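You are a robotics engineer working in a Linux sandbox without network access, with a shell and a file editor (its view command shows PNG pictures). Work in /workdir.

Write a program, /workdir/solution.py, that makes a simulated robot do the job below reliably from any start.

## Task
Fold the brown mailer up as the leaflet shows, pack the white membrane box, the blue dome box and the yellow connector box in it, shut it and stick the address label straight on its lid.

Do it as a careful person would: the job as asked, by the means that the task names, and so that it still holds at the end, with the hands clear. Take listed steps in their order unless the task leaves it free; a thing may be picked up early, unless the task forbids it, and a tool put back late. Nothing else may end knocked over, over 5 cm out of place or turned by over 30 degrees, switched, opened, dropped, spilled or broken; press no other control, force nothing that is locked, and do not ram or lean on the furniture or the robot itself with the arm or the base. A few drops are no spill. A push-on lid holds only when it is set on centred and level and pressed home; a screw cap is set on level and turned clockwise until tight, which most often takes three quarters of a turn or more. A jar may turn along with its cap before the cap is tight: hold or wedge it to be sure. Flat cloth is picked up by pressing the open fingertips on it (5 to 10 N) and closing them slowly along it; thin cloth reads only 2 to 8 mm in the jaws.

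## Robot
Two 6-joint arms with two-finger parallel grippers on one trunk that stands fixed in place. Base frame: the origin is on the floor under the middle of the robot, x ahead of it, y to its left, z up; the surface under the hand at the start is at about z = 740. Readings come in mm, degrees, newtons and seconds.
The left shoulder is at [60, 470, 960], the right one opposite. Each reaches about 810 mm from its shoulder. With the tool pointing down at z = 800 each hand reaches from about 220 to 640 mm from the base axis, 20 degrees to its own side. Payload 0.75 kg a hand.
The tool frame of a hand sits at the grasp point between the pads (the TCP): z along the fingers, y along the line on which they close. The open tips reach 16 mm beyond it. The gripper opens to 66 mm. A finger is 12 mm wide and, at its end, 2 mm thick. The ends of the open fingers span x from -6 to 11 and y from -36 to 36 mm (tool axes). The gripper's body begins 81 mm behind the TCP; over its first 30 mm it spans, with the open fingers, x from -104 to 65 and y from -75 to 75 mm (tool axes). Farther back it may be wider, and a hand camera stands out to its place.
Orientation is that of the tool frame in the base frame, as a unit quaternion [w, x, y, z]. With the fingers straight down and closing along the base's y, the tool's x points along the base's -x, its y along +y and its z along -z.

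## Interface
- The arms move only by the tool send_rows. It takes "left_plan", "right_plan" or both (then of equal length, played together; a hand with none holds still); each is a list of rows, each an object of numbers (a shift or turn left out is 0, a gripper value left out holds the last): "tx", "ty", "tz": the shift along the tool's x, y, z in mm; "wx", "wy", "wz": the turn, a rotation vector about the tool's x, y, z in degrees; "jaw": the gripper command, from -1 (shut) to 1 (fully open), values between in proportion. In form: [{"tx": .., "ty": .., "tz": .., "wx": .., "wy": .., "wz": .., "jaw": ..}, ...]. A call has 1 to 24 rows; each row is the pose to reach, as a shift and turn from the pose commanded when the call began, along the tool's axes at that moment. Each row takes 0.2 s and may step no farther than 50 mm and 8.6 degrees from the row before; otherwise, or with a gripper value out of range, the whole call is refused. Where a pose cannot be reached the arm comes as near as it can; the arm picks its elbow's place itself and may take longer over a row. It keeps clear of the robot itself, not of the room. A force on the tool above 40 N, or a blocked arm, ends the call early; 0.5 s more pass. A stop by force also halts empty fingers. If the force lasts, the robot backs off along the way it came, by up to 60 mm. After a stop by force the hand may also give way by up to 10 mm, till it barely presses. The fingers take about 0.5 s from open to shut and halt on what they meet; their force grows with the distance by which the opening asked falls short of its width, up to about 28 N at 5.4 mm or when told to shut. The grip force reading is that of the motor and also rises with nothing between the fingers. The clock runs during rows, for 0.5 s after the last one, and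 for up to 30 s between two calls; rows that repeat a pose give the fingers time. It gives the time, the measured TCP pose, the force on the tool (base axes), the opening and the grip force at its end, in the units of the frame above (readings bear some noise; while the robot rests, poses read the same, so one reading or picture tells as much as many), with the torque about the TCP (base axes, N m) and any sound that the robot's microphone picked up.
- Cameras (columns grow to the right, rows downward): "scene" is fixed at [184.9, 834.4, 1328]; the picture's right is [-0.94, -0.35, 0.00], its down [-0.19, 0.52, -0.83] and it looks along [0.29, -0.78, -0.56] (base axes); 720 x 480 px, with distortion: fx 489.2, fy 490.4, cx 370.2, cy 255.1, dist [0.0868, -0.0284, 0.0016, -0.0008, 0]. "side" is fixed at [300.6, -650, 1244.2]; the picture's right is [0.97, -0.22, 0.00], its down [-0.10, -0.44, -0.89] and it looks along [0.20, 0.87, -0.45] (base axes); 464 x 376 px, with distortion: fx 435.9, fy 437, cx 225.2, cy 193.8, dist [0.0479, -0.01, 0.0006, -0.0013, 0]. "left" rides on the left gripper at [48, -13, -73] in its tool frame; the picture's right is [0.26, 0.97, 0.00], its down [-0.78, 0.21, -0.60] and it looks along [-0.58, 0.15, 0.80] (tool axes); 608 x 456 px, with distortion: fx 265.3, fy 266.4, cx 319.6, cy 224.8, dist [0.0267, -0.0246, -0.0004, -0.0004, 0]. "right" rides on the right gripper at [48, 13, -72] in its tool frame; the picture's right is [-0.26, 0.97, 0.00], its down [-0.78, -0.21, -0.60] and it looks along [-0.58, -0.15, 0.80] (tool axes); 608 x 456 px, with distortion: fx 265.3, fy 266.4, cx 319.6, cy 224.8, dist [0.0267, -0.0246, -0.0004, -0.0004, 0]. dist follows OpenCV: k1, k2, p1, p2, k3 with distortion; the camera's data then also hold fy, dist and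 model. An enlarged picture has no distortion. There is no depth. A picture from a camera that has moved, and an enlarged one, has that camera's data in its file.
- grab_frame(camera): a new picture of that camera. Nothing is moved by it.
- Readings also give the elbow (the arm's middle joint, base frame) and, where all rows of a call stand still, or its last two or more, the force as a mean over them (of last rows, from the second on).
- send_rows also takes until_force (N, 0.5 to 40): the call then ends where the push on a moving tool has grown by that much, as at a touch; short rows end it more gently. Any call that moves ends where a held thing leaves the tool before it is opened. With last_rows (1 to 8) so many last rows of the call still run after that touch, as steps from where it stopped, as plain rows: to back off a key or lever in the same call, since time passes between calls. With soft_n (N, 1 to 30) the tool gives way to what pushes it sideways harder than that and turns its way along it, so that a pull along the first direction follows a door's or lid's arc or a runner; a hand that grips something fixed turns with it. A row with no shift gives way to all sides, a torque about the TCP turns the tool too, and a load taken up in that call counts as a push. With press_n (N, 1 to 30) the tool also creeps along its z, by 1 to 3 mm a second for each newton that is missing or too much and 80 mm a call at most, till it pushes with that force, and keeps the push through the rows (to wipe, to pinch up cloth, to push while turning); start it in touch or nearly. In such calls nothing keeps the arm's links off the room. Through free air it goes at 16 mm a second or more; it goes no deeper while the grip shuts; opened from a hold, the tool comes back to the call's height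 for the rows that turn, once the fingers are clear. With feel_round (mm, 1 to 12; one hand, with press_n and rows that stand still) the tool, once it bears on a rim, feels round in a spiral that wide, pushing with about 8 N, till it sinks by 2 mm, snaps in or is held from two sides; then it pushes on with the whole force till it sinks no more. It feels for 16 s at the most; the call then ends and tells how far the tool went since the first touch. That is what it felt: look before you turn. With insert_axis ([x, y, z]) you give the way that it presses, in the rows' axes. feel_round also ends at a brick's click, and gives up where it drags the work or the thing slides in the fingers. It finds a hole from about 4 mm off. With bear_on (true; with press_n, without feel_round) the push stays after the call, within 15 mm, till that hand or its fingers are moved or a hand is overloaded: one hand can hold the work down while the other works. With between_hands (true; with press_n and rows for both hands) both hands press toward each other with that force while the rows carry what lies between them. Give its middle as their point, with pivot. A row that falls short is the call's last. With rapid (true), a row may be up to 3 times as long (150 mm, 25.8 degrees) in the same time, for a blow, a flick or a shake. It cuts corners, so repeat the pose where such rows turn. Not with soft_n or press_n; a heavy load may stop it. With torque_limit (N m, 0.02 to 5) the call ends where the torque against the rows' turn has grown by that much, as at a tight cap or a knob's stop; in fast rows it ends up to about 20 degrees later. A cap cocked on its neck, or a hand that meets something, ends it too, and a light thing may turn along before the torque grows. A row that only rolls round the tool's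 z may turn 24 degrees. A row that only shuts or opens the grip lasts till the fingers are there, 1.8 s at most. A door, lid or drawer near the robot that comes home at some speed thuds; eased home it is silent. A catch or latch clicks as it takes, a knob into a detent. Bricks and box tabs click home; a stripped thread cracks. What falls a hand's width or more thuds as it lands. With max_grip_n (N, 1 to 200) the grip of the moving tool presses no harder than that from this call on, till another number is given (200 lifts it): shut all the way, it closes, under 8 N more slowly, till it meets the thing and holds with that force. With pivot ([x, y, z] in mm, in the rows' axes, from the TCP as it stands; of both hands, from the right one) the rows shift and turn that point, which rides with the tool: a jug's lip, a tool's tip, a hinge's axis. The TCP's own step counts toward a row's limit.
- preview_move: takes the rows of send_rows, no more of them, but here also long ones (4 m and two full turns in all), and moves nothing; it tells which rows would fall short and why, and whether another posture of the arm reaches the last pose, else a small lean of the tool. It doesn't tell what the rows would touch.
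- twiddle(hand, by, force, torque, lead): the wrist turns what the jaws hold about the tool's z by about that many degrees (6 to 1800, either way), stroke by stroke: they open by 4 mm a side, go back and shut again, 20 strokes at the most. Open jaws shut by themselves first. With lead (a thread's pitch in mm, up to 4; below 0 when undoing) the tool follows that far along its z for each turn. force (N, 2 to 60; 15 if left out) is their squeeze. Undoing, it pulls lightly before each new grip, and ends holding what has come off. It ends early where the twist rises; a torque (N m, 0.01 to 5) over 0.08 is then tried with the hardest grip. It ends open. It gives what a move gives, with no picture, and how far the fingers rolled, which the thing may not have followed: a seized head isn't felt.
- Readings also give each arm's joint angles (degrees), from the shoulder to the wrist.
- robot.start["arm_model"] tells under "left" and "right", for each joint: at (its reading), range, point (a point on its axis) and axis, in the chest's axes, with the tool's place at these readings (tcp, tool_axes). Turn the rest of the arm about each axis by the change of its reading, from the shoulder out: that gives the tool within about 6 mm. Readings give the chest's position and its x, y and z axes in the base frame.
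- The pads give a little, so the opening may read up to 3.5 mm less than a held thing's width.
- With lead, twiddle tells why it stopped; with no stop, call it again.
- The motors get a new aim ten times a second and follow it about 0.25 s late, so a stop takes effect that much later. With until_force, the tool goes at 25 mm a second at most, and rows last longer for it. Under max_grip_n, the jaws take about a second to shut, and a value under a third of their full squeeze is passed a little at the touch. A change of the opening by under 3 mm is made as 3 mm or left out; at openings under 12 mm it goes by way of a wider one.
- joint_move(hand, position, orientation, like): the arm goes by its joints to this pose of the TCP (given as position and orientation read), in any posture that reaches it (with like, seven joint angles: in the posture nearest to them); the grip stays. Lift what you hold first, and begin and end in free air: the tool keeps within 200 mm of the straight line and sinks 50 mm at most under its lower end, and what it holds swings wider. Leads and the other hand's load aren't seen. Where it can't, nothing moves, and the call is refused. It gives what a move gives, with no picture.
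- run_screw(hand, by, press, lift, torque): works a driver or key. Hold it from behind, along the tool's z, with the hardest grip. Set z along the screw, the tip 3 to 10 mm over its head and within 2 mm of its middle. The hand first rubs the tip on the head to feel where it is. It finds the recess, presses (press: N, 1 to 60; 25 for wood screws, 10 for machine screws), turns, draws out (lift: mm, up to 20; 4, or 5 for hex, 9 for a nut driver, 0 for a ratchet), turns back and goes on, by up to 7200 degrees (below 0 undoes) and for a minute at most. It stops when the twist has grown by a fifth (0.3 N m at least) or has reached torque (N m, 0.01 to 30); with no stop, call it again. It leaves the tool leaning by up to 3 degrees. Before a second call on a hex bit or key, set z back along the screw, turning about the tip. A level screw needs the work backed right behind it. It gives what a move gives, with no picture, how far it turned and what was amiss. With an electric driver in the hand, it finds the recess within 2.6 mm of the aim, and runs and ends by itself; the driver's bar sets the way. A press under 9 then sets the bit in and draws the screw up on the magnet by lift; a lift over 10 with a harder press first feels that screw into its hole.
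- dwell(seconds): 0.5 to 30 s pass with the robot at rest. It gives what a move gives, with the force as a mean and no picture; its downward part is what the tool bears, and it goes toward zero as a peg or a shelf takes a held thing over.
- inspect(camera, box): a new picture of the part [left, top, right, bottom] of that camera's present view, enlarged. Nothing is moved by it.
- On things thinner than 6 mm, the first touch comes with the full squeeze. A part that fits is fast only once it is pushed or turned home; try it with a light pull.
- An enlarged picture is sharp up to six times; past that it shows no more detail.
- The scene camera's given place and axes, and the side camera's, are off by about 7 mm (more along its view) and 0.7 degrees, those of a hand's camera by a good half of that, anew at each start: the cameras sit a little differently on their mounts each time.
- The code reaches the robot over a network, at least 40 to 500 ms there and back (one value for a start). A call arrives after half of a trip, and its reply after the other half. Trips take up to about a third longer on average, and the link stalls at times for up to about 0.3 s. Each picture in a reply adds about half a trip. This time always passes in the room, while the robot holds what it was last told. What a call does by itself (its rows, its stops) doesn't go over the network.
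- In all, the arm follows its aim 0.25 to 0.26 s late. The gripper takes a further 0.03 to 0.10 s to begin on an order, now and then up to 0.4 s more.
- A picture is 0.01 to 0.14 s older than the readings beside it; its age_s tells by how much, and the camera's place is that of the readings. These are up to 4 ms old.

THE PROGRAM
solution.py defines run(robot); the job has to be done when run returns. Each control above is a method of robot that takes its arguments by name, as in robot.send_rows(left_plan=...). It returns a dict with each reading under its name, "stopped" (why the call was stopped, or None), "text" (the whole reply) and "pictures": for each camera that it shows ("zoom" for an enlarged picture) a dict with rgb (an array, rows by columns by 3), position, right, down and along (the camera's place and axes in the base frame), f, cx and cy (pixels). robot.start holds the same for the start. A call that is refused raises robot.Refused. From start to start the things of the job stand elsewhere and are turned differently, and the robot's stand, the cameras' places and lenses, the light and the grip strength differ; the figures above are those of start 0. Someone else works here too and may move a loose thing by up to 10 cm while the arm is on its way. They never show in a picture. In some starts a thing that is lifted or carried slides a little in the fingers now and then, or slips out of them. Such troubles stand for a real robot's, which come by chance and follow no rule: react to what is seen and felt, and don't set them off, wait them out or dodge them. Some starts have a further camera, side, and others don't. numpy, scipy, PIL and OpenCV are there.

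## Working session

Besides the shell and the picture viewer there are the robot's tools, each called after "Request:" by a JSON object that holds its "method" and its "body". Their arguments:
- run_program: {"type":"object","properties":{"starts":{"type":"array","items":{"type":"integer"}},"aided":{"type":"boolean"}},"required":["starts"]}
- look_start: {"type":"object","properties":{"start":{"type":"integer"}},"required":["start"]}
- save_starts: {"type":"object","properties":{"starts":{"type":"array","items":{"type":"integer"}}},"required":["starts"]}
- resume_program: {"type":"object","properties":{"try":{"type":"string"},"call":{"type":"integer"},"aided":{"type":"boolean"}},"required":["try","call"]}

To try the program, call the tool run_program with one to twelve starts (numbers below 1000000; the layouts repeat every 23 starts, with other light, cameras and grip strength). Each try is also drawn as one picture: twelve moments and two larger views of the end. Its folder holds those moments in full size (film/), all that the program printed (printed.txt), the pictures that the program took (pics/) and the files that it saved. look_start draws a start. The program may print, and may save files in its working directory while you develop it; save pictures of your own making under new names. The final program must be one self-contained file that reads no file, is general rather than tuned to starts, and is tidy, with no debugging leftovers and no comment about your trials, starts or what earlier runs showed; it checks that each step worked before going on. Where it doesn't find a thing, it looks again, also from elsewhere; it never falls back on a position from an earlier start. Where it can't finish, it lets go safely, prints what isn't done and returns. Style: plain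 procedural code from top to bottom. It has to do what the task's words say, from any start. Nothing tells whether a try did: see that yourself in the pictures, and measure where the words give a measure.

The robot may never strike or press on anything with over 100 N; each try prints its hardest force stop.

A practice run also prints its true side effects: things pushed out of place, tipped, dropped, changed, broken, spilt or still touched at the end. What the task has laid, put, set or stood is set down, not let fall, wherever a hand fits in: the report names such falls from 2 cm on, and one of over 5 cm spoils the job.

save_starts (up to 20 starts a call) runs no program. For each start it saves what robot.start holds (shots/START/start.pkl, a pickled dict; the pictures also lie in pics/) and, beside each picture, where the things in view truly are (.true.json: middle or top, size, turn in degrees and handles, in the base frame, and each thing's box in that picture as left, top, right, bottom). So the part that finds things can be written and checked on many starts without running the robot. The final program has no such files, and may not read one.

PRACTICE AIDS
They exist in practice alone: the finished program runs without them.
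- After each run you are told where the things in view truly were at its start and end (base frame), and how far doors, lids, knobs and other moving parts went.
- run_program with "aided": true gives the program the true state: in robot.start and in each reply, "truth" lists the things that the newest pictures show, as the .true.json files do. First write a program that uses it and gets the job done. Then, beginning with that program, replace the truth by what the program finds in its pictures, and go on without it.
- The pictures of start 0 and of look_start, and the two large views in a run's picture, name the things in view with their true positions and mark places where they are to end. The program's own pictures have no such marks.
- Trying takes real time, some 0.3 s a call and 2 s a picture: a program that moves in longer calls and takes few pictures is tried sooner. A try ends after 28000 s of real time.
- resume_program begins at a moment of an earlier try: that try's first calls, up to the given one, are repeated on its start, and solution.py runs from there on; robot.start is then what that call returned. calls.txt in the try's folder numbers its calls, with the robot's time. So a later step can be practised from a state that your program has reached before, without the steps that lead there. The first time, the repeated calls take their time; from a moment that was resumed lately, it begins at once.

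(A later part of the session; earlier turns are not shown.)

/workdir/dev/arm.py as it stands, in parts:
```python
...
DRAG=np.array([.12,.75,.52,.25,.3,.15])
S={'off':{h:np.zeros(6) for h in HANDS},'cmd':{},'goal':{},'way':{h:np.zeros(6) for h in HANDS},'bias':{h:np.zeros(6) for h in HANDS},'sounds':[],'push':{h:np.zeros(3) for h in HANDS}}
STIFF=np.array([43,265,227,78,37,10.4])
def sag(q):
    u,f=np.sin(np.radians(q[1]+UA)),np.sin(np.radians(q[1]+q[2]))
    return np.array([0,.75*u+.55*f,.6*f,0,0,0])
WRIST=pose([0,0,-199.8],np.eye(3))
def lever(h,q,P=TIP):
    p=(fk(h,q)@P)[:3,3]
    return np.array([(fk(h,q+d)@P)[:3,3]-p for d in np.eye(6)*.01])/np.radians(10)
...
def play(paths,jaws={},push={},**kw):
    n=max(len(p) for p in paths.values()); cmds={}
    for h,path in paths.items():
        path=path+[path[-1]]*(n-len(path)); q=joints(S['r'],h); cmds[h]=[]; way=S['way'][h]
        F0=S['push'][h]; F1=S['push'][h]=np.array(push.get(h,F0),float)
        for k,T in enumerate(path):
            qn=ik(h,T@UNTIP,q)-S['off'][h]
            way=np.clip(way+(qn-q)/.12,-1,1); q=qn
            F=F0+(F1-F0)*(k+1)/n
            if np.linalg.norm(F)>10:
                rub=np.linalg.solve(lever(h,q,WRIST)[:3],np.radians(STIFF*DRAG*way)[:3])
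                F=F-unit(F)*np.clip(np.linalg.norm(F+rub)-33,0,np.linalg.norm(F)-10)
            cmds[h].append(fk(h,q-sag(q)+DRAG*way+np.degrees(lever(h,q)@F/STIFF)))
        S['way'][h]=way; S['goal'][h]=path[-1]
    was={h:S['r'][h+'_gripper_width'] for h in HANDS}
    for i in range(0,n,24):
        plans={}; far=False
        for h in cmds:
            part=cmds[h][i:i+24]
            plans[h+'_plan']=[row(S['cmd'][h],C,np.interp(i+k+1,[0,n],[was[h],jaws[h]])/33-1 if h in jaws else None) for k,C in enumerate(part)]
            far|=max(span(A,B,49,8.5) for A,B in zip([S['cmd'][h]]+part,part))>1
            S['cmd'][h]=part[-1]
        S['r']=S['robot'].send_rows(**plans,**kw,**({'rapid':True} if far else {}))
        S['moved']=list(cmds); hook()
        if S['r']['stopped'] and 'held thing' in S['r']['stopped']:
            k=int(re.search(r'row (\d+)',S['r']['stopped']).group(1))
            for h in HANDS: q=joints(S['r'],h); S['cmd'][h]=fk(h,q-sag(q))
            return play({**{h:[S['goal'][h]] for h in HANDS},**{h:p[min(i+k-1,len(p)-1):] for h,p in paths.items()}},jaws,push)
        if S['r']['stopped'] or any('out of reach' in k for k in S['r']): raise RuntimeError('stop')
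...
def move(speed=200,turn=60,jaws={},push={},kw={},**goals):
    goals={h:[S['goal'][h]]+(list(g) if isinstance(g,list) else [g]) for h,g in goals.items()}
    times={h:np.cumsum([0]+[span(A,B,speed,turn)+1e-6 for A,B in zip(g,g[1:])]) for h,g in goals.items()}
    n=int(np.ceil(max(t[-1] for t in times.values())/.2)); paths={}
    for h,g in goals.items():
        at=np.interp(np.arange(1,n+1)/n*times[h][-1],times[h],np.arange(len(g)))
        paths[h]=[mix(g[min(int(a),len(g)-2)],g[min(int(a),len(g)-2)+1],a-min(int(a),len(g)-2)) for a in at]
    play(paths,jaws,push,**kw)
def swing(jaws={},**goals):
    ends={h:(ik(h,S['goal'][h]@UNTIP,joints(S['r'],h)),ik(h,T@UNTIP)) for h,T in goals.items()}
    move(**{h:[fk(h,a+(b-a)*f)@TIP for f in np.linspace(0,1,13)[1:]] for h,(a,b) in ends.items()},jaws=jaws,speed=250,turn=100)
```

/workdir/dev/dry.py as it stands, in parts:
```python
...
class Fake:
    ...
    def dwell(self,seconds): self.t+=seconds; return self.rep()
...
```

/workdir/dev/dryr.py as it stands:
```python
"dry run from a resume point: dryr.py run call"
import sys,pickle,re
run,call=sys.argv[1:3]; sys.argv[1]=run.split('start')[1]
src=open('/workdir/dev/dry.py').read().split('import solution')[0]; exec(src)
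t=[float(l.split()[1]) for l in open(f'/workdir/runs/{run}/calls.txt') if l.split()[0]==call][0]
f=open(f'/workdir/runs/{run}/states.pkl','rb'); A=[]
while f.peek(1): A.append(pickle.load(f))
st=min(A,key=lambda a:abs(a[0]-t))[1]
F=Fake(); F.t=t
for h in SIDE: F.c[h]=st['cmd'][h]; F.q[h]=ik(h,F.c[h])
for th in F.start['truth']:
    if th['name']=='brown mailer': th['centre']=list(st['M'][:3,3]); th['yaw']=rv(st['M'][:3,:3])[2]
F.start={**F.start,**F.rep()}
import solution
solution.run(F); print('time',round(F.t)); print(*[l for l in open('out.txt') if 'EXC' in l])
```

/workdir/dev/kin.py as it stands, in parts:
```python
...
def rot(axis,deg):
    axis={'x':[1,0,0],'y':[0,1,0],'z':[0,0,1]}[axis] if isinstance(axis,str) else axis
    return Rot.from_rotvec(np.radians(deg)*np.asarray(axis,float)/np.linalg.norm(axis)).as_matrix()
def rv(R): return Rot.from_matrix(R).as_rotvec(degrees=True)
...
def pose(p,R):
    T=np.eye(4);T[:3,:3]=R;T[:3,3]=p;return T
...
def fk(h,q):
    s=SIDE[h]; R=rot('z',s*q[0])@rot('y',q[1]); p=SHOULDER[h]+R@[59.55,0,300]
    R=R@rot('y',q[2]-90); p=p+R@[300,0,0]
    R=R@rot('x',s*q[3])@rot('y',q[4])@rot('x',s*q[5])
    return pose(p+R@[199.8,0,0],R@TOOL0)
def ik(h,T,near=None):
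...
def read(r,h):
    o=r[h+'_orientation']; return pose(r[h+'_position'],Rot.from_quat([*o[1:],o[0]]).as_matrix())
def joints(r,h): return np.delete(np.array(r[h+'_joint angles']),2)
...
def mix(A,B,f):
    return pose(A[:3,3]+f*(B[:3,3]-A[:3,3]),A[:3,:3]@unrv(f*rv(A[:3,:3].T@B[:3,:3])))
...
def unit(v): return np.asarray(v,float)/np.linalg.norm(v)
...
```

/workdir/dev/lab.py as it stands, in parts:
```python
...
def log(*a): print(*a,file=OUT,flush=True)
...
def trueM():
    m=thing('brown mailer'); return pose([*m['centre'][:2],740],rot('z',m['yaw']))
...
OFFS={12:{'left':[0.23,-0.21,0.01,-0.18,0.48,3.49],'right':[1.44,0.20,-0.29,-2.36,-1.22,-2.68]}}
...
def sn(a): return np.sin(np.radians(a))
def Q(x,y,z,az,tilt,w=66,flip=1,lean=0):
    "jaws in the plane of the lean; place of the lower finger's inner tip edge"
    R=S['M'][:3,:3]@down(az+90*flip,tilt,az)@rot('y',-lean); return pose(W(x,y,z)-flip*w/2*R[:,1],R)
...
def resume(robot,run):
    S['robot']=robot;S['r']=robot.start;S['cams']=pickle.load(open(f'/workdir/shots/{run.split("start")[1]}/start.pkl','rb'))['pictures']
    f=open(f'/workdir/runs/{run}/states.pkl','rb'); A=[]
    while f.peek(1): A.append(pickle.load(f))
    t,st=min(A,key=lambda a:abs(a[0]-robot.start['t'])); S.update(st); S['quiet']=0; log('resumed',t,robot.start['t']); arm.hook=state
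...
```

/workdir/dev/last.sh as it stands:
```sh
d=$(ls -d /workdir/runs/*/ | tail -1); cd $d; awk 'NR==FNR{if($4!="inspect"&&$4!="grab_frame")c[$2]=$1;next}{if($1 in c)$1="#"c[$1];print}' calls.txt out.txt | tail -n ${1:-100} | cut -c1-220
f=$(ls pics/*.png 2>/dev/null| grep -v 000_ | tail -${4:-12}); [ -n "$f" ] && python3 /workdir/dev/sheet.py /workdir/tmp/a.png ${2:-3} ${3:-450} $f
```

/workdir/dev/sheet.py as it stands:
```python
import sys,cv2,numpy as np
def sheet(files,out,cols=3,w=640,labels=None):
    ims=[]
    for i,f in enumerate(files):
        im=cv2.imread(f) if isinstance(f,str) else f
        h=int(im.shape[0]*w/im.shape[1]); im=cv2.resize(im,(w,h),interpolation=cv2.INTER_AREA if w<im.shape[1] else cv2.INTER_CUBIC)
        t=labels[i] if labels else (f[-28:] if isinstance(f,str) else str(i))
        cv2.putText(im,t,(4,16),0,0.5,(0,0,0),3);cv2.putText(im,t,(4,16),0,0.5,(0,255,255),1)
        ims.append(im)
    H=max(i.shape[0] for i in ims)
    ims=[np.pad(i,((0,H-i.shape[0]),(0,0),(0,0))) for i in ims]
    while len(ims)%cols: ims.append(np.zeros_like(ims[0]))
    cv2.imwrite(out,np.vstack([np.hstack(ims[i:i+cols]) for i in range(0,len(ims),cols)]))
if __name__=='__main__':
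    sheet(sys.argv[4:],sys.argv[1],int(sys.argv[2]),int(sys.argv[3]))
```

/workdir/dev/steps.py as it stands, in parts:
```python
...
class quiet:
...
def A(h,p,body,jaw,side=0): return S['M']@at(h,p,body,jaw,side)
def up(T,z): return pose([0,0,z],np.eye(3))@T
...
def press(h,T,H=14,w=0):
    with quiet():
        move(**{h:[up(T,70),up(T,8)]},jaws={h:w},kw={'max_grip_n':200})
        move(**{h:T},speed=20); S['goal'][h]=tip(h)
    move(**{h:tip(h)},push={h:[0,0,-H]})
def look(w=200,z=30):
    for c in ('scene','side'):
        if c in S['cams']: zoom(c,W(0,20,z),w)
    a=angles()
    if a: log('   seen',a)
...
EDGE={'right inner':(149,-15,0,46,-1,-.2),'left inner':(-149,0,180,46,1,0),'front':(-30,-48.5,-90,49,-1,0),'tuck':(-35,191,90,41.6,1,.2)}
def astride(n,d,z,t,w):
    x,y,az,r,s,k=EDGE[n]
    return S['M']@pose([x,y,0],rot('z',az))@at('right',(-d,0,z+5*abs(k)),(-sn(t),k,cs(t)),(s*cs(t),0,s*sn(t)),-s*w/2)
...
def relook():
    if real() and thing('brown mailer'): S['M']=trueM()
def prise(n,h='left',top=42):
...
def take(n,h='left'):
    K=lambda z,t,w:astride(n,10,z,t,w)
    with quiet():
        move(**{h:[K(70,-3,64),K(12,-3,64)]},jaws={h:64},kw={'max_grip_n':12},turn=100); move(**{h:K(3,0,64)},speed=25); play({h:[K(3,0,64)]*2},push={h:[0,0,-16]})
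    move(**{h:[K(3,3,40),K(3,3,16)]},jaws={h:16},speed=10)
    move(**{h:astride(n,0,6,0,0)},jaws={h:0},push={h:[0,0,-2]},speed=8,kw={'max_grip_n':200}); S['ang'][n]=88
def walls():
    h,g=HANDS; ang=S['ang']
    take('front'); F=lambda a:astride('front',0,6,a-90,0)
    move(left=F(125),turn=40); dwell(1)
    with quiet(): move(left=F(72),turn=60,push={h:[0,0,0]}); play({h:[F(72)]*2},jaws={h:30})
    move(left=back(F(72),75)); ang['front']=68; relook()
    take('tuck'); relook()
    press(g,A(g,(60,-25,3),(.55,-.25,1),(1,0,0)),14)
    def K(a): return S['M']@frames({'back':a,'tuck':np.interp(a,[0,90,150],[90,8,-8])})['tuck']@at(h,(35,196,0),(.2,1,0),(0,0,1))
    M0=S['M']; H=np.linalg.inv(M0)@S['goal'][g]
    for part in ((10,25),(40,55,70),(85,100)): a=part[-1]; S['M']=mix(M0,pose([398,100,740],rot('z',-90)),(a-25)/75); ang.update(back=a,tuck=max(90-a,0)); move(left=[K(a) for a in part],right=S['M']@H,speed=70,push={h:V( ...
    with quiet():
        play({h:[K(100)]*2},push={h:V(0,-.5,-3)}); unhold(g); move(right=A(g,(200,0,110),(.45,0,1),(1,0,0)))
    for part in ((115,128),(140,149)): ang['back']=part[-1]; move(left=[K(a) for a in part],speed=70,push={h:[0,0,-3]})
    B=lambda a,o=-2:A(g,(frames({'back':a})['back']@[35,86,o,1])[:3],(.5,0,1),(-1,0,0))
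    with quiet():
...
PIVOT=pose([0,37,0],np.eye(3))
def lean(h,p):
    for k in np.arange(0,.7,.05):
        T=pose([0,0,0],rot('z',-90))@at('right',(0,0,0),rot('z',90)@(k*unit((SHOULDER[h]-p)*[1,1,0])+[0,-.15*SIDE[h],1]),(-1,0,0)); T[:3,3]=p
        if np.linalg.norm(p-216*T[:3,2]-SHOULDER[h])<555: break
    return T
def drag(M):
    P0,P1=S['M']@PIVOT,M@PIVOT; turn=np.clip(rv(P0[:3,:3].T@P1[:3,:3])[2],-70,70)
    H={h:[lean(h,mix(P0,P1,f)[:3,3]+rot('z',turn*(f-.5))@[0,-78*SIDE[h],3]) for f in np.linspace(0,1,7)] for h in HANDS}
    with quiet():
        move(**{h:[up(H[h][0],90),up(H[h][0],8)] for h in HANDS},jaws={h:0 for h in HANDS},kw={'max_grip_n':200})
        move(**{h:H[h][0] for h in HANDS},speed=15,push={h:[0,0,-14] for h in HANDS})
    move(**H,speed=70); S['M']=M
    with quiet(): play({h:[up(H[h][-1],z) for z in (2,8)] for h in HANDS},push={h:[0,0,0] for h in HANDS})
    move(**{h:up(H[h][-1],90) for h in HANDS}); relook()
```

View /workdir/start0/pics/000_scene.png

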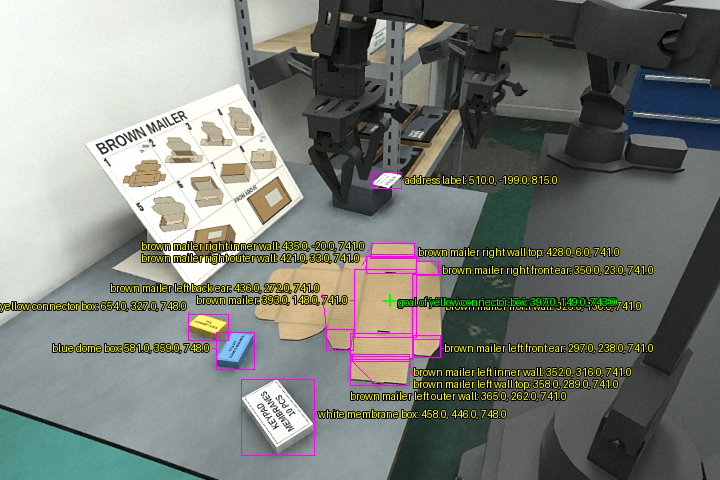

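```bash
cd /workdir; cat > solution.py <<'E'
import sys
sys.path.insert(0,'/workdir/dev')
from steps import *
@safe
def run(robot):
    resume(robot,'072_start12'); S['M']=trueM()
    drag(pose([365,120,740],rot('z',-20))); drag(pose([345,140,740],rot('z',-90)))
    swing(right=A('right',(330,0,160),(.55,-.25,1),(1,0,0)))
    for n in ('left inner','right inner','tuck','front'): prise(n)
    walls(); look()
E
python3 dev/dryr.py 072_start12 27
```

```text
line | [8] | right joint-[  37.0   -1.0  128.0   30.0   29.0 -170.0] 11
line | [9, 190] | right joint-[  37.0   -1.0  128.0   30.0   29.0 -170.0] 11
line | [9, 191] | right joint-[  37.0   -1.0  128.0   30.0   29.0 -170.0] 11
line | [9, 192] | right joint-[  37.0   -1.0  128.0   30.0   29.0 -170.0] 11
line | [9, 193] | right joint-[  37.0   -1.0  128.0   30.0   29.0 -170.0] 11
line | [9, 194] | right joint-[  37.0   -1.0  128.0   30.0   29.0 -170.0] 11
line | [9, 197] | right joint-[  37.0   -1.0  128.0   30.0   29.0 -170.0] 11
line | [9, 198] | right joint-[  37.0   -1.0  128.0   30.0   29.0 -170.0] 11
line | [10, 208] | right joint-[  37.0   -1.0  128.0   30.0   29.0 -170.0] 11
line | [10, 209] | right joint-[  37.0   -1.0  128.0   30.0   29.0 -170.0] 11
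line | [10, 210] | right joint-[  37.0   -1.0  128.0   30.0   29.0 -170.0] 11
line | [10, 211] | right joint-[  37.0   -1.0  128.0   30.0   29.0 -170.0] 11
line | [10, 212] | right joint-[  37.0   -1.0  128.0   30.0   29.0 -170.0] 11
line | [10, 213] | right d405-platform 7
line | [10, 216] | left rail-tuck -3 | right d405-platform 5
line | [10, 216] | left rail-tuck -12
line | [10, 226] | right cam-lid 5
time 220
```

Request:
{"method": "resume_program", "body": {"try": "072_start12", "call": 27, "aided": true}}

```text
start 12: the program ran to its end; ended at 45 s after 3 calls; force stops 1, the hardest at 40 N; side effects: pk box is still touched; picture: runs/073_start12/film.png
truly, at the start (base frame, mm): brown mailer middle [395.0, 18.0, 741.0], turned -88.0 degrees; white membrane box middle [310.0, 208.0, 748.0], turned -102.0 degrees; brown mailer inside top [399.0, 18.0, 743.0], turned -88.0 degrees; blue dome box middle [494.0, 276.0, 748.0], turned -14.0 degrees; yellow connector box middle [623.0, 177.0, 748.0], turned -95.0 degrees; address label middle [299.0, -358.0, 815.0], turned -80.0 degrees; brown mailer right front ear middle [328.0, -95.0, 741.0], turned to -0.0 degrees (shut 90.0, open 0.0); brown mailer right outer wall middle [400.0, -100.0, 741.0], turned to -0.0 degrees (shut 90.0, open 0.0); brown mailer right wall top middle [401.0, -128.0, 741.0], turned to 0.0 degrees (shut 90.0, open 0.0); brown mailer right inner wall middle [402.0, -155.0, 741.0], turned to 0.0 degrees (shut 90.0, open 0.0); brown mailer front wall middle [322.0, 15.0, 741.0], turned to 0.0 degrees (shut 90.0, open 0.0); brown mailer right back ear middle [471.0, -90.0, 741.0], turned to 0.0 degrees (shut 90.0, open 0.0); brown mailer back wall middle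 [468.0, 21.0, 741.0], turned to -0.0 degrees (shut 90.0, open 0.0); brown mailer left inner wall middle [388.0, 191.0, 741.0], turned to 0.0 degrees (shut 90.0, open 0.0); brown mailer left wall top middle [389.0, 164.0, 741.0], turned to 0.0 degrees (shut 90.0, open 0.0); brown mailer right lid wing middle [544.0, -76.0, 741.0], turned to 0.0 degrees (shut 90.0, open 0.0)
truly, at the end (base frame, mm): brown mailer middle [359.0, 150.0, 741.0], turned -71.0 degrees; white membrane box middle [320.0, 432.0, 748.0], turned 180.0 degrees; brown mailer inside top [363.0, 151.0, 743.0], turned -71.0 degrees; blue dome box middle [447.0, 428.0, 748.0], turned 0.0 degrees; yellow connector box middle [623.0, 177.0, 748.0], turned -95.0 degrees; address label middle [299.0, -358.0, 815.0], turned -80.0 degrees; brown mailer right outer wall middle [398.0, 38.0, 742.0], turned to 0.3 degrees (shut 90.0, open 0.0); brown mailer left back ear middle [390.0, 278.0, 742.0], turned to 0.8 degrees (shut 90.0, open 0.0); brown mailer left outer wall middle [320.0, 261.0, 742.0], turned to 0.6 degrees (shut 90.0, open 0.0); brown mailer right wall top middle [407.0, 12.0, 742.0], turned to -0.0 degrees (shut 90.0, open 0.0); brown mailer left wall top middle [311.0, 287.0, 742.0], turned to 0.0 degrees (shut 90.0, open 0.0); brown mailer right front ear middle [328.0, 22.0, 742.0], turned to 0.3 degrees (shut 90.0, open 0.0); brown mailer right back ear middle [463.0, 69.0, 742.0], turned to 1.2 degrees (shut 90.0, open 0.0); brown mailer back wall middle [428.0, 174.0, 742.0], turned to 0.1 degrees (shut 90.0, open 0.0); brown mailer right inner wall middle [416.0, -14.0, 742.0], turned to -0.0 degrees (shut 90.0, open 0.0); brown mailer left inner wall middle [302.0, 313.0, 742.0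], turned to -0.0 degrees (shut 90.0, open 0.0)
truly, parts that move: brown mailer right front ear turns from 90 (shut) to 0 (open) degrees: -0 at the start, -0 to 0.3 on the way, 0.3 at the end; brown mailer right outer wall turns from 90 (shut) to 0 (open) degrees: -0 at the start, -0 to 0.3 on the way, 0.3 at the end; brown mailer right wall top turns from 90 (shut) to 0 (open) degrees: 0 at the start, 0 to 0 on the way, -0 at the end; brown mailer right inner wall turns from 90 (shut) to 0 (open) degrees: 0 at the start, 0 to 0 on the way, -0 at the end; brown mailer front wall turns from 90 (shut) to 0 (open) degrees: 0 at the start, 0 to 0.1 on the way, 0.1 at the end; brown mailer right back ear turns from 90 (shut) to 0 (open) degrees: 0 at the start, 0 to 1.2 on the way, 1.2 at the end; brown mailer back wall turns from 90 (shut) to 0 (open) degrees: -0 at the start, -0.1 to 0.1 on the way, 0.1 at the end; brown mailer left inner wall turns from 90 (shut) to 0 (open) degrees: 0 at the start, 0 to 0.1 on the way, -0 at the end
```

```bash
cd /workdir; sh dev/last.sh 120 3 450 6
```

```text
resumed 39.1 39.1
#30 7 l-101,19,5 e-11,26,2 w0/16 F1 r46,20,3 e-4,-41,0 w0/0 F2 359,150,741,-71,0 stopped: stopped in row 8 (right hand): the force on the tool passed its limit at 40 N (the reading stopped in row 8 (right hand): the forc
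EXC  RuntimeError('stop')
```

```bash
cd /workdir/runs/073_start12; ls . film pics; tail -4 calls.txt | cut -c1-600; cat out.txt | cut -c1-600
```

```text
.:
calls.txt
film
film.png
out.txt
printed.txt
solution.py
states.pkl

film:
00_0s.png
01_6s.png
02_12s.png
03_12s.png
04_17s.png
05_22s.png
06_28s.png
07_33s.png
08_39s.png
09_39s.png
10_45s.png
11_45s.png
27 39.1 s send_rows
28 41.7 s send_rows
29 42.9 s send_rows
30 45.1 s send_rows
resumed 39.1 39.1
45.1 7  l-101,19,5 e-11,26,2 w0/16 F1 r46,20,3 e-4,-41,0 w0/0 F2 359,150,741,-71,0  stopped: stopped in row 8 (right hand): the force on the tool passed its limit at 40 N (the reading stopped in row 8 (right hand): the force on the tool passed its limit at 40 N (the readings are from after the stop); the
EXC  RuntimeError('stop')ls: cannot access 'pics': No such file or directory
```

View /workdir/runs/073_start12/film.png

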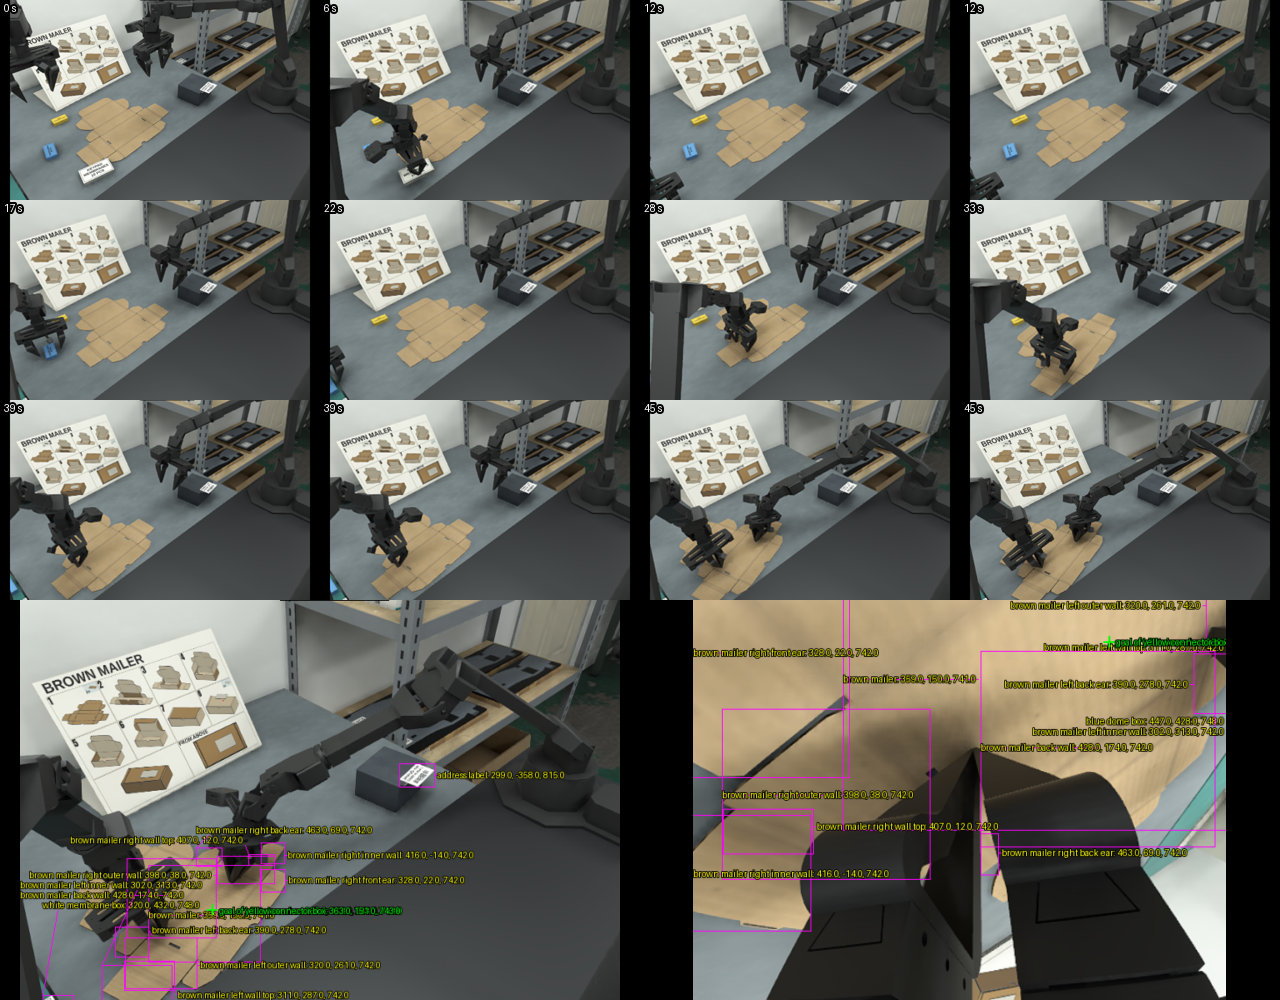

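```bash
cd /workdir; python3 - <<'E'
s=open('dev/steps.py').read()
s=s.replace("[0,-78*SIDE[h],3]","[0,-92*SIDE[h],3]").replace("speed=15,push={h:[0,0,-14] for h in HANDS})","speed=15,push={h:[0,0,-9] for h in HANDS})").replace("SHOULDER[h])<555: break","SHOULDER[h])<520: break")
open('dev/steps.py','w').write(s)
E
python3 dev/dryr.py 072_start12 27 | grep -v 170.0
```

```text
line | [10, 213] | right d405-platform 7
line | [10, 216] | left rail-tuck -3 | right d405-platform 5
line | [10, 216] | left rail-tuck -12
line | [10, 226] | right cam-lid 5
time 220
```

Request:
{"method": "resume_program", "body": {"try": "072_start12", "call": 27, "aided": true}}

```text
start 12: the program ran to its end; ended at 63 s after 16 calls; force stops 1, the hardest at 40 N; side effects: pk box left side is still touched; picture: runs/074_start12/film.png
truly, at the start (base frame, mm): brown mailer middle [395.0, 18.0, 741.0], turned -88.0 degrees; white membrane box middle [310.0, 208.0, 748.0], turned -102.0 degrees; brown mailer inside top [399.0, 18.0, 743.0], turned -88.0 degrees; blue dome box middle [494.0, 276.0, 748.0], turned -14.0 degrees; yellow connector box middle [623.0, 177.0, 748.0], turned -95.0 degrees; address label middle [299.0, -358.0, 815.0], turned -80.0 degrees; brown mailer right front ear middle [328.0, -95.0, 741.0], turned to -0.0 degrees (shut 90.0, open 0.0); brown mailer right outer wall middle [400.0, -100.0, 741.0], turned to -0.0 degrees (shut 90.0, open 0.0); brown mailer right wall top middle [401.0, -128.0, 741.0], turned to 0.0 degrees (shut 90.0, open 0.0); brown mailer right inner wall middle [402.0, -155.0, 741.0], turned to 0.0 degrees (shut 90.0, open 0.0); brown mailer front wall middle [322.0, 15.0, 741.0], turned to 0.0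 degrees (shut 90.0, open 0.0); brown mailer right back ear middle [471.0, -90.0, 741.0], turned to 0.0 degrees (shut 90.0, open 0.0); brown mailer back wall middle [468.0, 21.0, 741.0], turned to -0.0 degrees (shut 90.0, open 0.0); brown mailer left inner wall middle [388.0, 191.0, 741.0], turned to 0.0 degrees (shut 90.0, open 0.0); brown mailer left wall top middle [389.0, 164.0, 741.0], turned to 0.0 degrees (shut 90.0, open 0.0); brown mailer right lid wing middle [544.0, -76.0, 741.0], turned to 0.0 degrees (shut 90.0, open 0.0)
truly, at the end (base frame, mm): brown mailer middle [369.0, 133.0, 741.0], turned -78.0 degrees; white membrane box middle [320.0, 432.0, 748.0], turned 180.0 degrees; brown mailer inside top [373.0, 134.0, 743.0], turned -78.0 degrees; blue dome box middle [447.0, 428.0, 748.0], turned 0.0 degrees; yellow connector box middle [628.0, 175.0, 748.0], turned -94.0 degrees; address label middle [299.0, -358.0, 815.0], turned -80.0 degrees; brown mailer left inner wall middle [335.0, 301.0, 750.0], turned to 18.8 degrees (shut 90.0, open 0.0); brown mailer left wall top middle [340.0, 276.0, 742.0], turned to 1.2 degrees (shut 90.0, open 0.0); brown mailer left outer wall middle [345.0, 249.0, 741.0], turned to -0.1 degrees (shut 90.0, open 0.0); brown mailer left back ear middle [417.0, 256.0, 742.0], turned to 0.8 degrees (shut 90.0, open 0.0); brown mailer left front ear middle [277.0, 227.0, 742.0], turned to 0.1 degrees (shut 90.0, open 0.0); brown mailer left lid wing middle [491.0, 260.0, 742.0], turned to 0.3 degrees (shut 90.0, open 0.0); brown mailer back wall middle [441.0, 148.0, 742.0], turned to 0.0 degrees (shut 90.0, open 0.0); brown mailer front wall middle [298.0, 119.0, 742.0], turned to 0.5 degrees (shut 90.0, open 0.0);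 label feeder middle [359.0, -348.0, 777.0], turned -80.0 degrees; brown mailer lid middle [511.0, 163.0, 742.0], turned to 0.1 degrees (shut 90.0, open 0.0)
truly, parts that move: brown mailer right front ear turns from 90 (shut) to 0 (open) degrees: -0 at the start, -0 to 0.1 on the way, 0.1 at the end; brown mailer right outer wall turns from 90 (shut) to 0 (open) degrees: -0 at the start, -0 to 0.1 on the way, 0.1 at the end; brown mailer right wall top turns from 90 (shut) to 0 (open) degrees: 0 at the start, 0 to 0 on the way, 0 at the end; brown mailer right inner wall turns from 90 (shut) to 0 (open) degrees: 0 at the start, 0 to 0 on the way, 0 at the end; brown mailer front wall turns from 90 (shut) to 0 (open) degrees: 0 at the start, 0 to 0.5 on the way, 0.5 at the end; brown mailer right back ear turns from 90 (shut) to 0 (open) degrees: 0 at the start, 0 to 0.5 on the way, 0.5 at the end; brown mailer back wall turns from 90 (shut) to 0 (open) degrees: -0 at the start, -0.1 to -0 on the way, 0 at the end; brown mailer left inner wall turns from 90 (shut) to 0 (open) degrees: 0 at the start, 0 to 18.8 on the way, 18.8 at the end
```

```bash
cd /workdir; sh dev/last.sh 120 3 450 6
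```

```text
resumed 39.1 39.1
#30 7 l-109,-9,4 e-6,5,1 w0/15 F5 r52,49,4 e-11,-18,1 w0/16 F16 376,157,741,-58,0
#32 7 l-70,93,94 e2,-0,1 w0/15 F-2 r71,-20,87 e-1,-0,-6 w0/16 F-2 379,155,742,-57,0
#35 7 l-52,68,3 e-6,4,0 w0/15 F21 r88,-73,2 e14,2,-1 w0/16 F7 368,136,741,-77,0
#37 7 l-87,64,93 e1,1,0 w0/15 F-1 r89,9,92 e1,-1,-1 w0/16 F-2 367,136,742,-77,0
#38 8 r332,-1,158 e2,-1,-2 w0/16 F-1
#43 9 l-134,3,5 e-6,4,-1 w64/0 F8 369,133,741,-78,0 liw=19 stopped: stopped in row 7 (left hand): the force on the tool passed its limit at 40 N (the readings stopped in row 7 (left hand): the force on the tool passed it
EXC  RuntimeError('stop')
```

```bash
cd /workdir; cat > dev/fpred.py <<'E'
"predicted force reading along a dry run"
import sys,pickle,re
run,call=sys.argv[1:3]; sol=sys.argv[3]; sys.argv[1]=run.split('start')[1]
src=open('/workdir/dev/dry.py').read().split('import solution')[0]; exec(src)
import arm
def jac(h,q):
    T=fk(h,q); return np.array([np.r_[(fk(h,q+d)[:3,3]-T[:3,3])/1000,np.radians(rv(fk(h,q+d)[:3,:3]@T[:3,:3].T))] for d in np.eye(6)*.01])/np.radians(.01)
import steps
from steps import *
S['off']={h:np.array(v) for h,v in OFFS[12].items()}
S['M']=pose([367,136,740],rot('z',-77))
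DAMP=np.array([5.76,20,18.49,6.78,6.28,1.2])
for n in EDGE:
    r=EDGE[n][3]; d=min(62-r,14); q0=None
    for t in np.linspace(-3,42,8):
        T=astride(n,d,2+2*sn(t),t,60); q=ik('left',T@UNTIP,q0)
        if q0 is not None:
            J=jac('left',q); fr=np.linalg.solve(J,np.radians(STIFF*DRAG)*np.sign(q-q0))[:3]; dm=np.linalg.solve(J,DAMP*np.radians(q-q0)/.2)[:3]
            print(n,q.round(),fr,dm,np.linalg.norm(fr+[0,0,-20]).round(),np.linalg.norm(fr+dm+[0,0,-20]).round())
        q0=q
E
python3 dev/fpred.py 072_start12 27 x; python3 - <<'E'
import pickle
d=pickle.load(open('/workdir/shots/12/start.pkl','rb')); print(d['text'][:1500])
E
```

```text
right inner [ 60.0  60.0  49.0 -11.0  64.0  77.0] [-19.5  33.8   5.9] [-195.3  339.7   14.9] 41.0 431.0
right inner [ 59.0  54.0  61.0 -10.0  52.0  78.0] [-15.3  26.1   6.1] [-107.2  183.1    7.5] 33.0 243.0
right inner [58.0 50.0 70.0 -8.0 41.0 78.0] [-13.2  22.0   6.5] [-75.3 126.7   4.5] 29.0 173.0
right inner [57.0 46.0 78.0 -6.0 30.0 77.0] [-11.6  19.6   7.0] [-57.1  96.5   2.5] 26.0 135.0
right inner [56.0 44.0 85.0 -3.0 20.0 74.0] [-10.4  18.1   7.5] [-40.8  79.7   0.7] 24.0 111.0
right inner [55.0 42.0 91.0 10.0  9.0 63.0] [-9.1 18.5  7.4] [  1.7 118.7 -19.6] 24.0 141.0
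right inner [ 54.0  41.0  97.0 105.0   4.0 -32.0] [-19.7  23.0  -0.3] [-1735.1  1635.4 -1748.0] 36.0 2993.0
left inner [ 34.0  23.0 125.0  -4.0  35.0  50.0] [ 12.4  -8.6 -10.0] [ 25.6 -25.3   3.4] 34.0 57.0
left inner [ 37.0  25.0 120.0  -9.0  43.0  57.0] [12.3 -9.3 -9.5] [ 30.0 -28.2   0.3] 33.0 64.0
left inner [ 39.0  27.0 116.0 -13.0  50.0  61.0] [ 12.3 -10.0  -9.1] [ 33.5 -32.3  -2.1] 33.0 70.0
left inner [ 41.0  30.0 111.0 -15.0  58.0  65.0] [ 12.3 -10.7  -8.9] [ 36.3 -36.6  -4.5] 33.0 76.0
left inner [ 43.0  34.0 106.0 -17.0  66.0  67.0] [ 12.3 -11.4  -8.7] [ 38.7 -40.8  -7.0] 33.0 81.0
left inner [ 45.0  37.0 101.0 -19.0  73.0  68.0] [ 12.4 -12.2  -8.8] [ 41.0 -44.9  -9.7] 34.0 87.0
left inner [ 46.0  41.0  96.0 -20.0  81.0  70.0] [ 12.6 -13.0  -8.9] [ 43.2 -49.0 -12.5] 34.0 93.0
front [ 52.0  32.0 107.0   5.0  43.0 -28.0] [ 10.7 -13.3  -8.1] [ 19.7 -15.2   1.4] 33.0 50.0
front [ 49.0  33.0 104.0  12.0  48.0 -36.0] [ 11.6 -13.0  -8.0] [ 23.4 -19.3  -0.9] 33.0 56.0
front [ 46.0  35.0 101.0  17.0  54.0 -42.0] [ 12.5 -12.7  -7.9] [ 28.3 -23.2  -2.6] 33.0 62.0
front [ 43.0  37.0  97.0  22.0  60.0 -47.0] [ 13.4 -12.5  -7.9] [ 33.8 -26.5  -4.3] 33.0 69.0
front [ 41.0  40.0  94.0  25.0  67.0 -50.0] [ 14.3 -12.3  -8.0] [ 39.5 -29.3  -6.3] 34.0 76.0
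front [ 39.0  43.0  90.0  28.0  73.0 -53.0] [ 15.3 -12.3  -8.1] [ 45.3 -31.9  -8.6] 34.0 83.0
front [ 37.0  46.0  85.0  31.0  80.0 -55.0] [ 16.3 -12.2  -8.5] [ 51.3 -34.3 -11.4] 35.0 91.0
tuck [ 25.0  50.0  70.0   9.0  51.0 -58.0] [-23.6  10.3   6.4] [-115.3   48.2    5.8] 29.0 151.0
tuck [ 26.0  46.0  77.0   4.0  42.0 -54.0] [-21.2   9.8   6.6] [-91.8  39.2   3.4] 27.0 124.0
tuck [ 28.0  44.0  83.0  -3.0  34.0 -48.0] [-19.5   9.6   6.8] [-77.6  31.4   0.4] 25.0 106.0
tuck [ 30.0  41.0  89.0 -15.0  26.0 -37.0] [-18.4   9.6   6.9] [-76.2  24.3  -8.2] 25.0 103.0
tuck [ 32.0  40.0  94.0 -34.0  21.0 -19.0] [-17.8  10.1   6.7] [-104.0   29.9  -40.5] 24.0 139.0
tuck [ 34.0  39.0  98.0 -62.0  19.0   8.0] [-17.0  11.2   6.7] [-146.3   78.9 -102.3] 24.0 219.0
tuck [ 36.0  39.0 101.0 -88.0  21.0  34.0] [-15.5  11.3   7.6] [-107.2  102.9  -97.0] 23.0 200.0
t: 0.0
left_position: [401.3, 269.0, 1055.8]
left_orientation: [-0.006, 0.001, 1.0, 0.004]
left_contact_force: [0.1, 0.2, 1.5]
left_moment: [0.02, -0.04, -0.01]
left_gripper_width: 66.0
left_grip_force: 0.0
left_joint angles: [30.5, 7.8, 0.0, 81.0, -0.1, 92.1, 30.4]
left_elbow: [145.9, 419.0, 1249.1]
right_position: [341.3, -86.9, 1007.2]
right_orientation: [-0.005, -0.003, 1.0, -0.007]
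right_contact_force: [-0.5, 0.4, -0.6]
right_moment: [0.03, 0.01, -0.01]
right_gripper_width: 66.0
right_grip_force: 0.1
right_joint angles: [53.7, 24.5, 0.0, 65.8, 0.1, 90.7, 53.4]
right_elbow: [166.0, -326.1, 1208.1]
chest position: [-0.0, -0.0, 959.9]
chest axes: [[1.0, 0.0004, 0.0], [-0.0004, 1.0, 0.0], [0.0, 0.0, 1.0]]
```

```bash
cd /workdir
python3 - <<'E'
s=open('dev/arm.py').read()
old=s[s.index("        for k,T in enumerate(path):"):s.index("        S['way'][h]=way")]
new='''        Q=[q]
        for T in path: Q.append(ik(h,T@UNTIP,Q[-1])-S['off'][h])
        Q.append(Q[-1])
        for k in range(n):
            q=Q[k+1]; way=np.clip(way+(q-Q[k])/.12,-1,1)
            F=F0+(F1-F0)*(k+1)/n
            if np.linalg.norm(F)>10:
                rub=np.linalg.solve(lever(h,q,WRIST)[:3],np.radians(STIFF*DRAG*way)[:3])
                F=F-unit(F)*np.clip(np.linalg.norm(F+rub)-31,0,np.linalg.norm(F)-10)
            cmds[h].append(fk(h,q+LEAD*(Q[k+2]-q)*min(abs(q[4])/20,1)-sag(q)+DRAG*way+np.degrees(lever(h,q)@F/STIFF)))
'''
s=s.replace(old,new).replace("STIFF=np.array","LEAD=np.array([.3,0,.03,.06,.47,.2])\nSTIFF=np.array")
open('dev/arm.py','w').write(s)
s=open('dev/steps.py').read()
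s+='''def carry(n,M,h='left'):
    take(n); M0=S['M']; H=np.linalg.inv(M0@PIVOT)@S['goal'][h]
    move(left=[mix(M0@PIVOT,M@PIVOT,f)@H for f in np.linspace(0,1,9)[1:]],speed=120,push={h:[0,0,0]}); S['M']=M
    F=lambda a:astride(n,0,6,a-90,0)
    with quiet(): move(left=F(70)); play({h:[F(70)]*2},jaws={h:45})
    move(left=up(F(70),75)); S['ang'][n]=52; relook()
'''
open('dev/steps.py','w').write(s)
E
cat > solution.py <<'E'
import sys
sys.path.insert(0,'/workdir/dev')
from steps import *
@safe
def run(robot):
    resume(robot,'074_start12'); S['M']=trueM()
    prise('left inner'); carry('left inner',pose([345,140,740],rot('z',-90)))
    for n in ('right inner','tuck','front'): prise(n)
    walls(); look()
E
python3 dev/dryr.py 074_start12 38 | grep -v 170.0
```

```text
line | [7, 190] | right joint-[ 26.0  14.0 105.0  35.0  46.0 168.0] 14
line | [7, 191] | right joint-[ 26.0  14.0 105.0  35.0  46.0 168.0] 14
line | [7, 192] | right joint-[ 26.0  14.0 105.0  35.0  46.0 168.0] 14
line | [7, 193] | right joint-[ 26.0  14.0 105.0  35.0  46.0 168.0] 14
line | [7, 194] | right joint-[ 26.0  14.0 105.0  35.0  46.0 168.0] 14
line | [7, 197] | right joint-[ 26.0  14.0 105.0  35.0  46.0 168.0] 14
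line | [7, 198] | right joint-[ 26.0  14.0 105.0  35.0  46.0 168.0] 14
line | [7, 255] | right joint-[ 26.0  14.0 105.0  35.0  46.0 168.0] 14
line | [7, 256] | right joint-[ 26.0  14.0 105.0  35.0  46.0 168.0] 14
line | [7, 258] | right joint-[ 26.0  14.0 105.0  35.0  46.0 168.0] 14
line | [7, 259] | right joint-[ 26.0  14.0 105.0  35.0  46.0 168.0] 14
line | [8, 190] | right joint-[ 26.0  14.0 105.0  35.0  46.0 168.0] 14
line | [8, 191] | right joint-[ 26.0  14.0 105.0  35.0  46.0 168.0] 14
line | [8, 192] | right joint-[ 26.0  14.0 105.0  35.0  46.0 168.0] 14
line | [8, 193] | right joint-[ 26.0  14.0 105.0  35.0  46.0 168.0] 14
line | [8, 194] | right joint-[ 26.0  14.0 105.0  35.0  46.0 168.0] 14
line | [8, 197] | right joint-[ 26.0  14.0 105.0  35.0  46.0 168.0] 14
line | [8, 198] | right joint-[ 26.0  14.0 105.0  35.0  46.0 168.0] 14
line | [9, 208] | right joint-[ 26.0  14.0 105.0  35.0  46.0 168.0] 14
line | [9, 209] | right joint-[ 26.0  14.0 105.0  35.0  46.0 168.0] 14
line | [9, 210] | right joint-[ 26.0  14.0 105.0  35.0  46.0 168.0] 14
line | [9, 211] | right joint-[ 26.0  14.0 105.0  35.0  46.0 168.0] 14
line | [9, 212] | right joint-[ 26.0  14.0 105.0  35.0  46.0 168.0] 14
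line | [9, 213] | right d405-platform 7 | right joint-[ 65.0  47.0  82.0   1.0  20.0 241.0] -131
line | [9, 216] | left rail-tuck -3 | right d405-platform 5 | right joint-[ 65.0  48.0  81.0   1.0  20.0 241.0] -131
line | [9, 216] | left rail-tuck -12
line | [9, 218] | right joint-[ 57.0  47.0  84.0  13.0  19.0 222.0] -94
line | [9, 218] | right joint-[ 57.0  38.0  84.0  10.0  27.0 226.0] -103
line | [9, 219] | right joint-[ 40.0  25.0  97.0  26.0  45.0 203.0] -57
line | [9, 222] | right joint-[ 40.0  27.0  92.0  25.0  48.0 166.0] 18
line | [9, 226] | right cam-lid 5
line | [9, 232] | left cam-tuck 8
time 231
```

```bash
cd /workdir; python3 - <<'E'
s=open('dev/steps.py').read()
s=s.replace("    press(g,A(g,(60,-25,3),(.55,-.25,1),(1,0,0)),14)","    swing(right=A(g,(150,-25,130),(.55,-.25,1),(1,0,0))); press(g,A(g,(60,-25,3),(.55,-.25,1),(1,0,0)),14)")
open('dev/steps.py','w').write(s)
E
python3 dev/dryr.py 074_start12 38 | grep -v 168.0
```

```text
line | [9, 213] | right d405-platform 7
line | [9, 216] | left rail-tuck -3 | right d405-platform 5
line | [9, 216] | left rail-tuck -12
line | [9, 226] | right cam-lid 5
line | [9, 232] | left cam-tuck 8
time 234
```

Request:
{"method": "resume_program", "body": {"try": "074_start12", "call": 38, "aided": true}}

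```text
start 12: the program ran to its end; ended at 87 s after 25 calls; force stops 1, the hardest at 43 N; side effects: pk box left side is still touched; picture: runs/075_start12/film.png
truly, at the start (base frame, mm): brown mailer middle [395.0, 18.0, 741.0], turned -88.0 degrees; white membrane box middle [310.0, 208.0, 748.0], turned -102.0 degrees; brown mailer inside top [399.0, 18.0, 743.0], turned -88.0 degrees; blue dome box middle [494.0, 276.0, 748.0], turned -14.0 degrees; yellow connector box middle [623.0, 177.0, 748.0], turned -95.0 degrees; address label middle [299.0, -358.0, 815.0], turned -80.0 degrees; brown mailer right front ear middle [328.0, -95.0, 741.0], turned to -0.0 degrees (shut 90.0, open 0.0); brown mailer right outer wall middle [400.0, -100.0, 741.0], turned to -0.0 degrees (shut 90.0, open 0.0); brown mailer right wall top middle [401.0, -128.0, 741.0], turned to 0.0 degrees (shut 90.0, open 0.0); brown mailer right inner wall middle [402.0, -155.0, 741.0], turned to 0.0 degrees (shut 90.0, open 0.0); brown mailer front wall middle [322.0, 15.0, 741.0], turned to 0.0 degrees (shut 90.0, open 0.0); brown mailer right back ear middle [471.0, -90.0, 741.0], turned to 0.0 degrees (shut 90.0, open 0.0); brown mailer back wall middle [468.0, 21.0, 741.0], turned to -0.0 degrees (shut 90.0, open 0.0); brown mailer left inner wall middle [388.0, 191.0, 741.0], turned to 0.0 degrees (shut 90.0, open 0.0); brown mailer left wall top middle [389.0, 164.0, 741.0], turned to 0.0 degrees (shut 90.0, open 0.0); brown mailer right lid wing middle [544.0, -76.0, 741.0], turned to 0.0 degrees (shut 90.0, open 0.0)
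truly, at the end (base frame, mm): brown mailer middle [385.0, 105.0, 742.0], turned -78.0 degrees; white membrane box middle [320.0, 432.0, 748.0], turned 180.0 degrees; brown mailer inside top [389.0, 106.0, 743.0], turned -78.0 degrees; blue dome box middle [447.0, 428.0, 748.0], turned 0.0 degrees; yellow connector box middle [630.0, 175.0, 748.0], turned -91.0 degrees; address label middle [299.0, -358.0, 815.0], turned -80.0 degrees; brown mailer left inner wall middle [350.0, 268.0, 758.0], turned to 42.1 degrees (shut 90.0, open 0.0); brown mailer left wall top middle [354.0, 248.0, 742.0], turned to 1.3 degrees (shut 90.0, open 0.0); brown mailer left outer wall middle [360.0, 221.0, 742.0], turned to -0.0 degrees (shut 90.0, open 0.0); brown mailer left back ear middle [431.0, 229.0, 742.0], turned to 0.8 degrees (shut 90.0, open 0.0); brown mailer left front ear middle [291.0, 198.0, 742.0], turned to 0.1 degrees (shut 90.0, open 0.0); brown mailer left lid wing middle [506.0, 233.0, 742.0], turned to 0.4 degrees (shut 90.0, open 0.0); brown mailer back wall middle [456.0, 121.0, 742.0], turned to 0.0 degrees (shut 90.0, open 0.0); brown mailer front wall middle [314.0, 90.0, 742.0], turned to 0.5 degrees (shut 90.0, open 0.0); label feeder middle [359.0, -348.0, 777.0], turned -80.0 degrees; brown mailer lid middle [526.0, 136.0, 742.0], turned to -0.0 degrees (shut 90.0, open 0.0)
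truly, parts that move: brown mailer right front ear turns from 90 (shut) to 0 (open) degrees: -0 at the start, -0 to 0.1 on the way, 0.1 at the end; brown mailer right outer wall turns from 90 (shut) to 0 (open) degrees: -0 at the start, -0 to 0.1 on the way, 0.1 at the end; brown mailer right wall top turns from 90 (shut) to 0 (open) degrees: 0 at the start, 0 to 0 on the way, 0 at the end; brown mailer right inner wall turns from 90 (shut) to 0 (open) degrees: 0 at the start, 0 to 0 on the way, 0 at the end; brown mailer front wall turns from 90 (shut) to 0 (open) degrees: 0 at the start, 0 to 0.5 on the way, 0.5 at the end; brown mailer right back ear turns from 90 (shut) to 0 (open) degrees: 0 at the start, 0 to 0.5 on the way, 0.5 at the end; brown mailer back wall turns from 90 (shut) to 0 (open) degrees: -0 at the start, -0.1 to -0 on the way, 0 at the end; brown mailer left inner wall turns from 90 (shut) to 0 (open) degrees: 0 at the start, 0 to 89 on the way, 42.1 at the end
```

```bash
cd /workdir; sh dev/last.sh 120 3 450 6
```

```text
resumed 56.6 56.6
#43 7 l-138,2,5 e-3,2,-2 w53/9 F31 370,131,742,-78,0 liw=50
#45 7 l-169,-1,71 e-1,-1,-1 w66/0 F-2 372,127,742,-77,0 liw=20 lwt=1
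#50 7 l-140,-2,5 e2,-1,-8 w31/0 F18 373,122,741,-78,0 liw=84 lwt=11
#52 7 l-168,0,72 e-0,0,1 w66/0 F-2 380,114,742,-77,0 liw=40 lwt=1
#57 7 l-140,-1,5 e2,-1,-7 w31/0 F20 378,113,741,-78,0 liw=89 lwt=10
#59 7 l-167,1,71 e1,1,-1 w66/0 F-1 385,104,742,-78,0 liw=42 lwt=1
#63 7 l-169,-1,3 e-5,-1,0 w66/0 F3 385,105,742,-78,0 stopped: stopped in row 2 (left hand): the force on the tool passed its limit at 43 N (the readings stopped in row 2 (left hand): the force on the tool passed its limi
EXC  RuntimeError('stop')
```

```bash
cd /workdir; cat > solution.py <<'E'
import sys
sys.path.insert(0,'/workdir/dev')
from steps import *
def jac(h,q):
    T=fk(h,q); return np.array([np.r_[(fk(h,q+d)[:3,3]-T[:3,3])/1000,np.radians(rv(fk(h,q+d)[:3,:3]@T[:3,:3].T))] for d in np.eye(6)*.01])/np.radians(.01)
def rep(h,tag):
    r=S['r']; q=joints(r,h); qc=ik(h,S['cmd'][h],q); F=np.r_[r[h+'_contact_force'],r[h+'_moment']]
    log(tag,(np.linalg.inv(S['M'])@tip(h))[:3,3],'F',F[:3],'tau',(jac(h,q)@F)[:5],'kerr',(np.radians(q-qc)*STIFF)[:5],'sag',(np.radians(sag(q))*STIFF)[1:3],'way',S['way'][h][:3])
@safe
def run(robot):
    resume(robot,'074_start12'); S['M']=trueM(); S['quiet']=1; h='left'
    K=lambda z,d=0:astride('left inner',20+d,z,0,0)
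    move(left=K(70),jaws={h:0}); rep(h,'a')
    for z,d in ((40,0),(20,0),(40,0),(70,0),(70,30),(70,0),(12,0)): move(left=K(z,d),speed=50); rep(h,str((z,d)))
    dwell(3); rep(h,'dwell')
    for z in (6,3,1): move(left=K(z),speed=25); rep(h,str(z))
    for f in (5,10,15,10,5,0): play({h:[K(1)]*2},push={h:[0,0,-f]}); rep(h,'f%d'%f)
    for z in (3,6,12): move(left=K(z),speed=25); rep(h,str(z))
E
```

```text
(no output)
```

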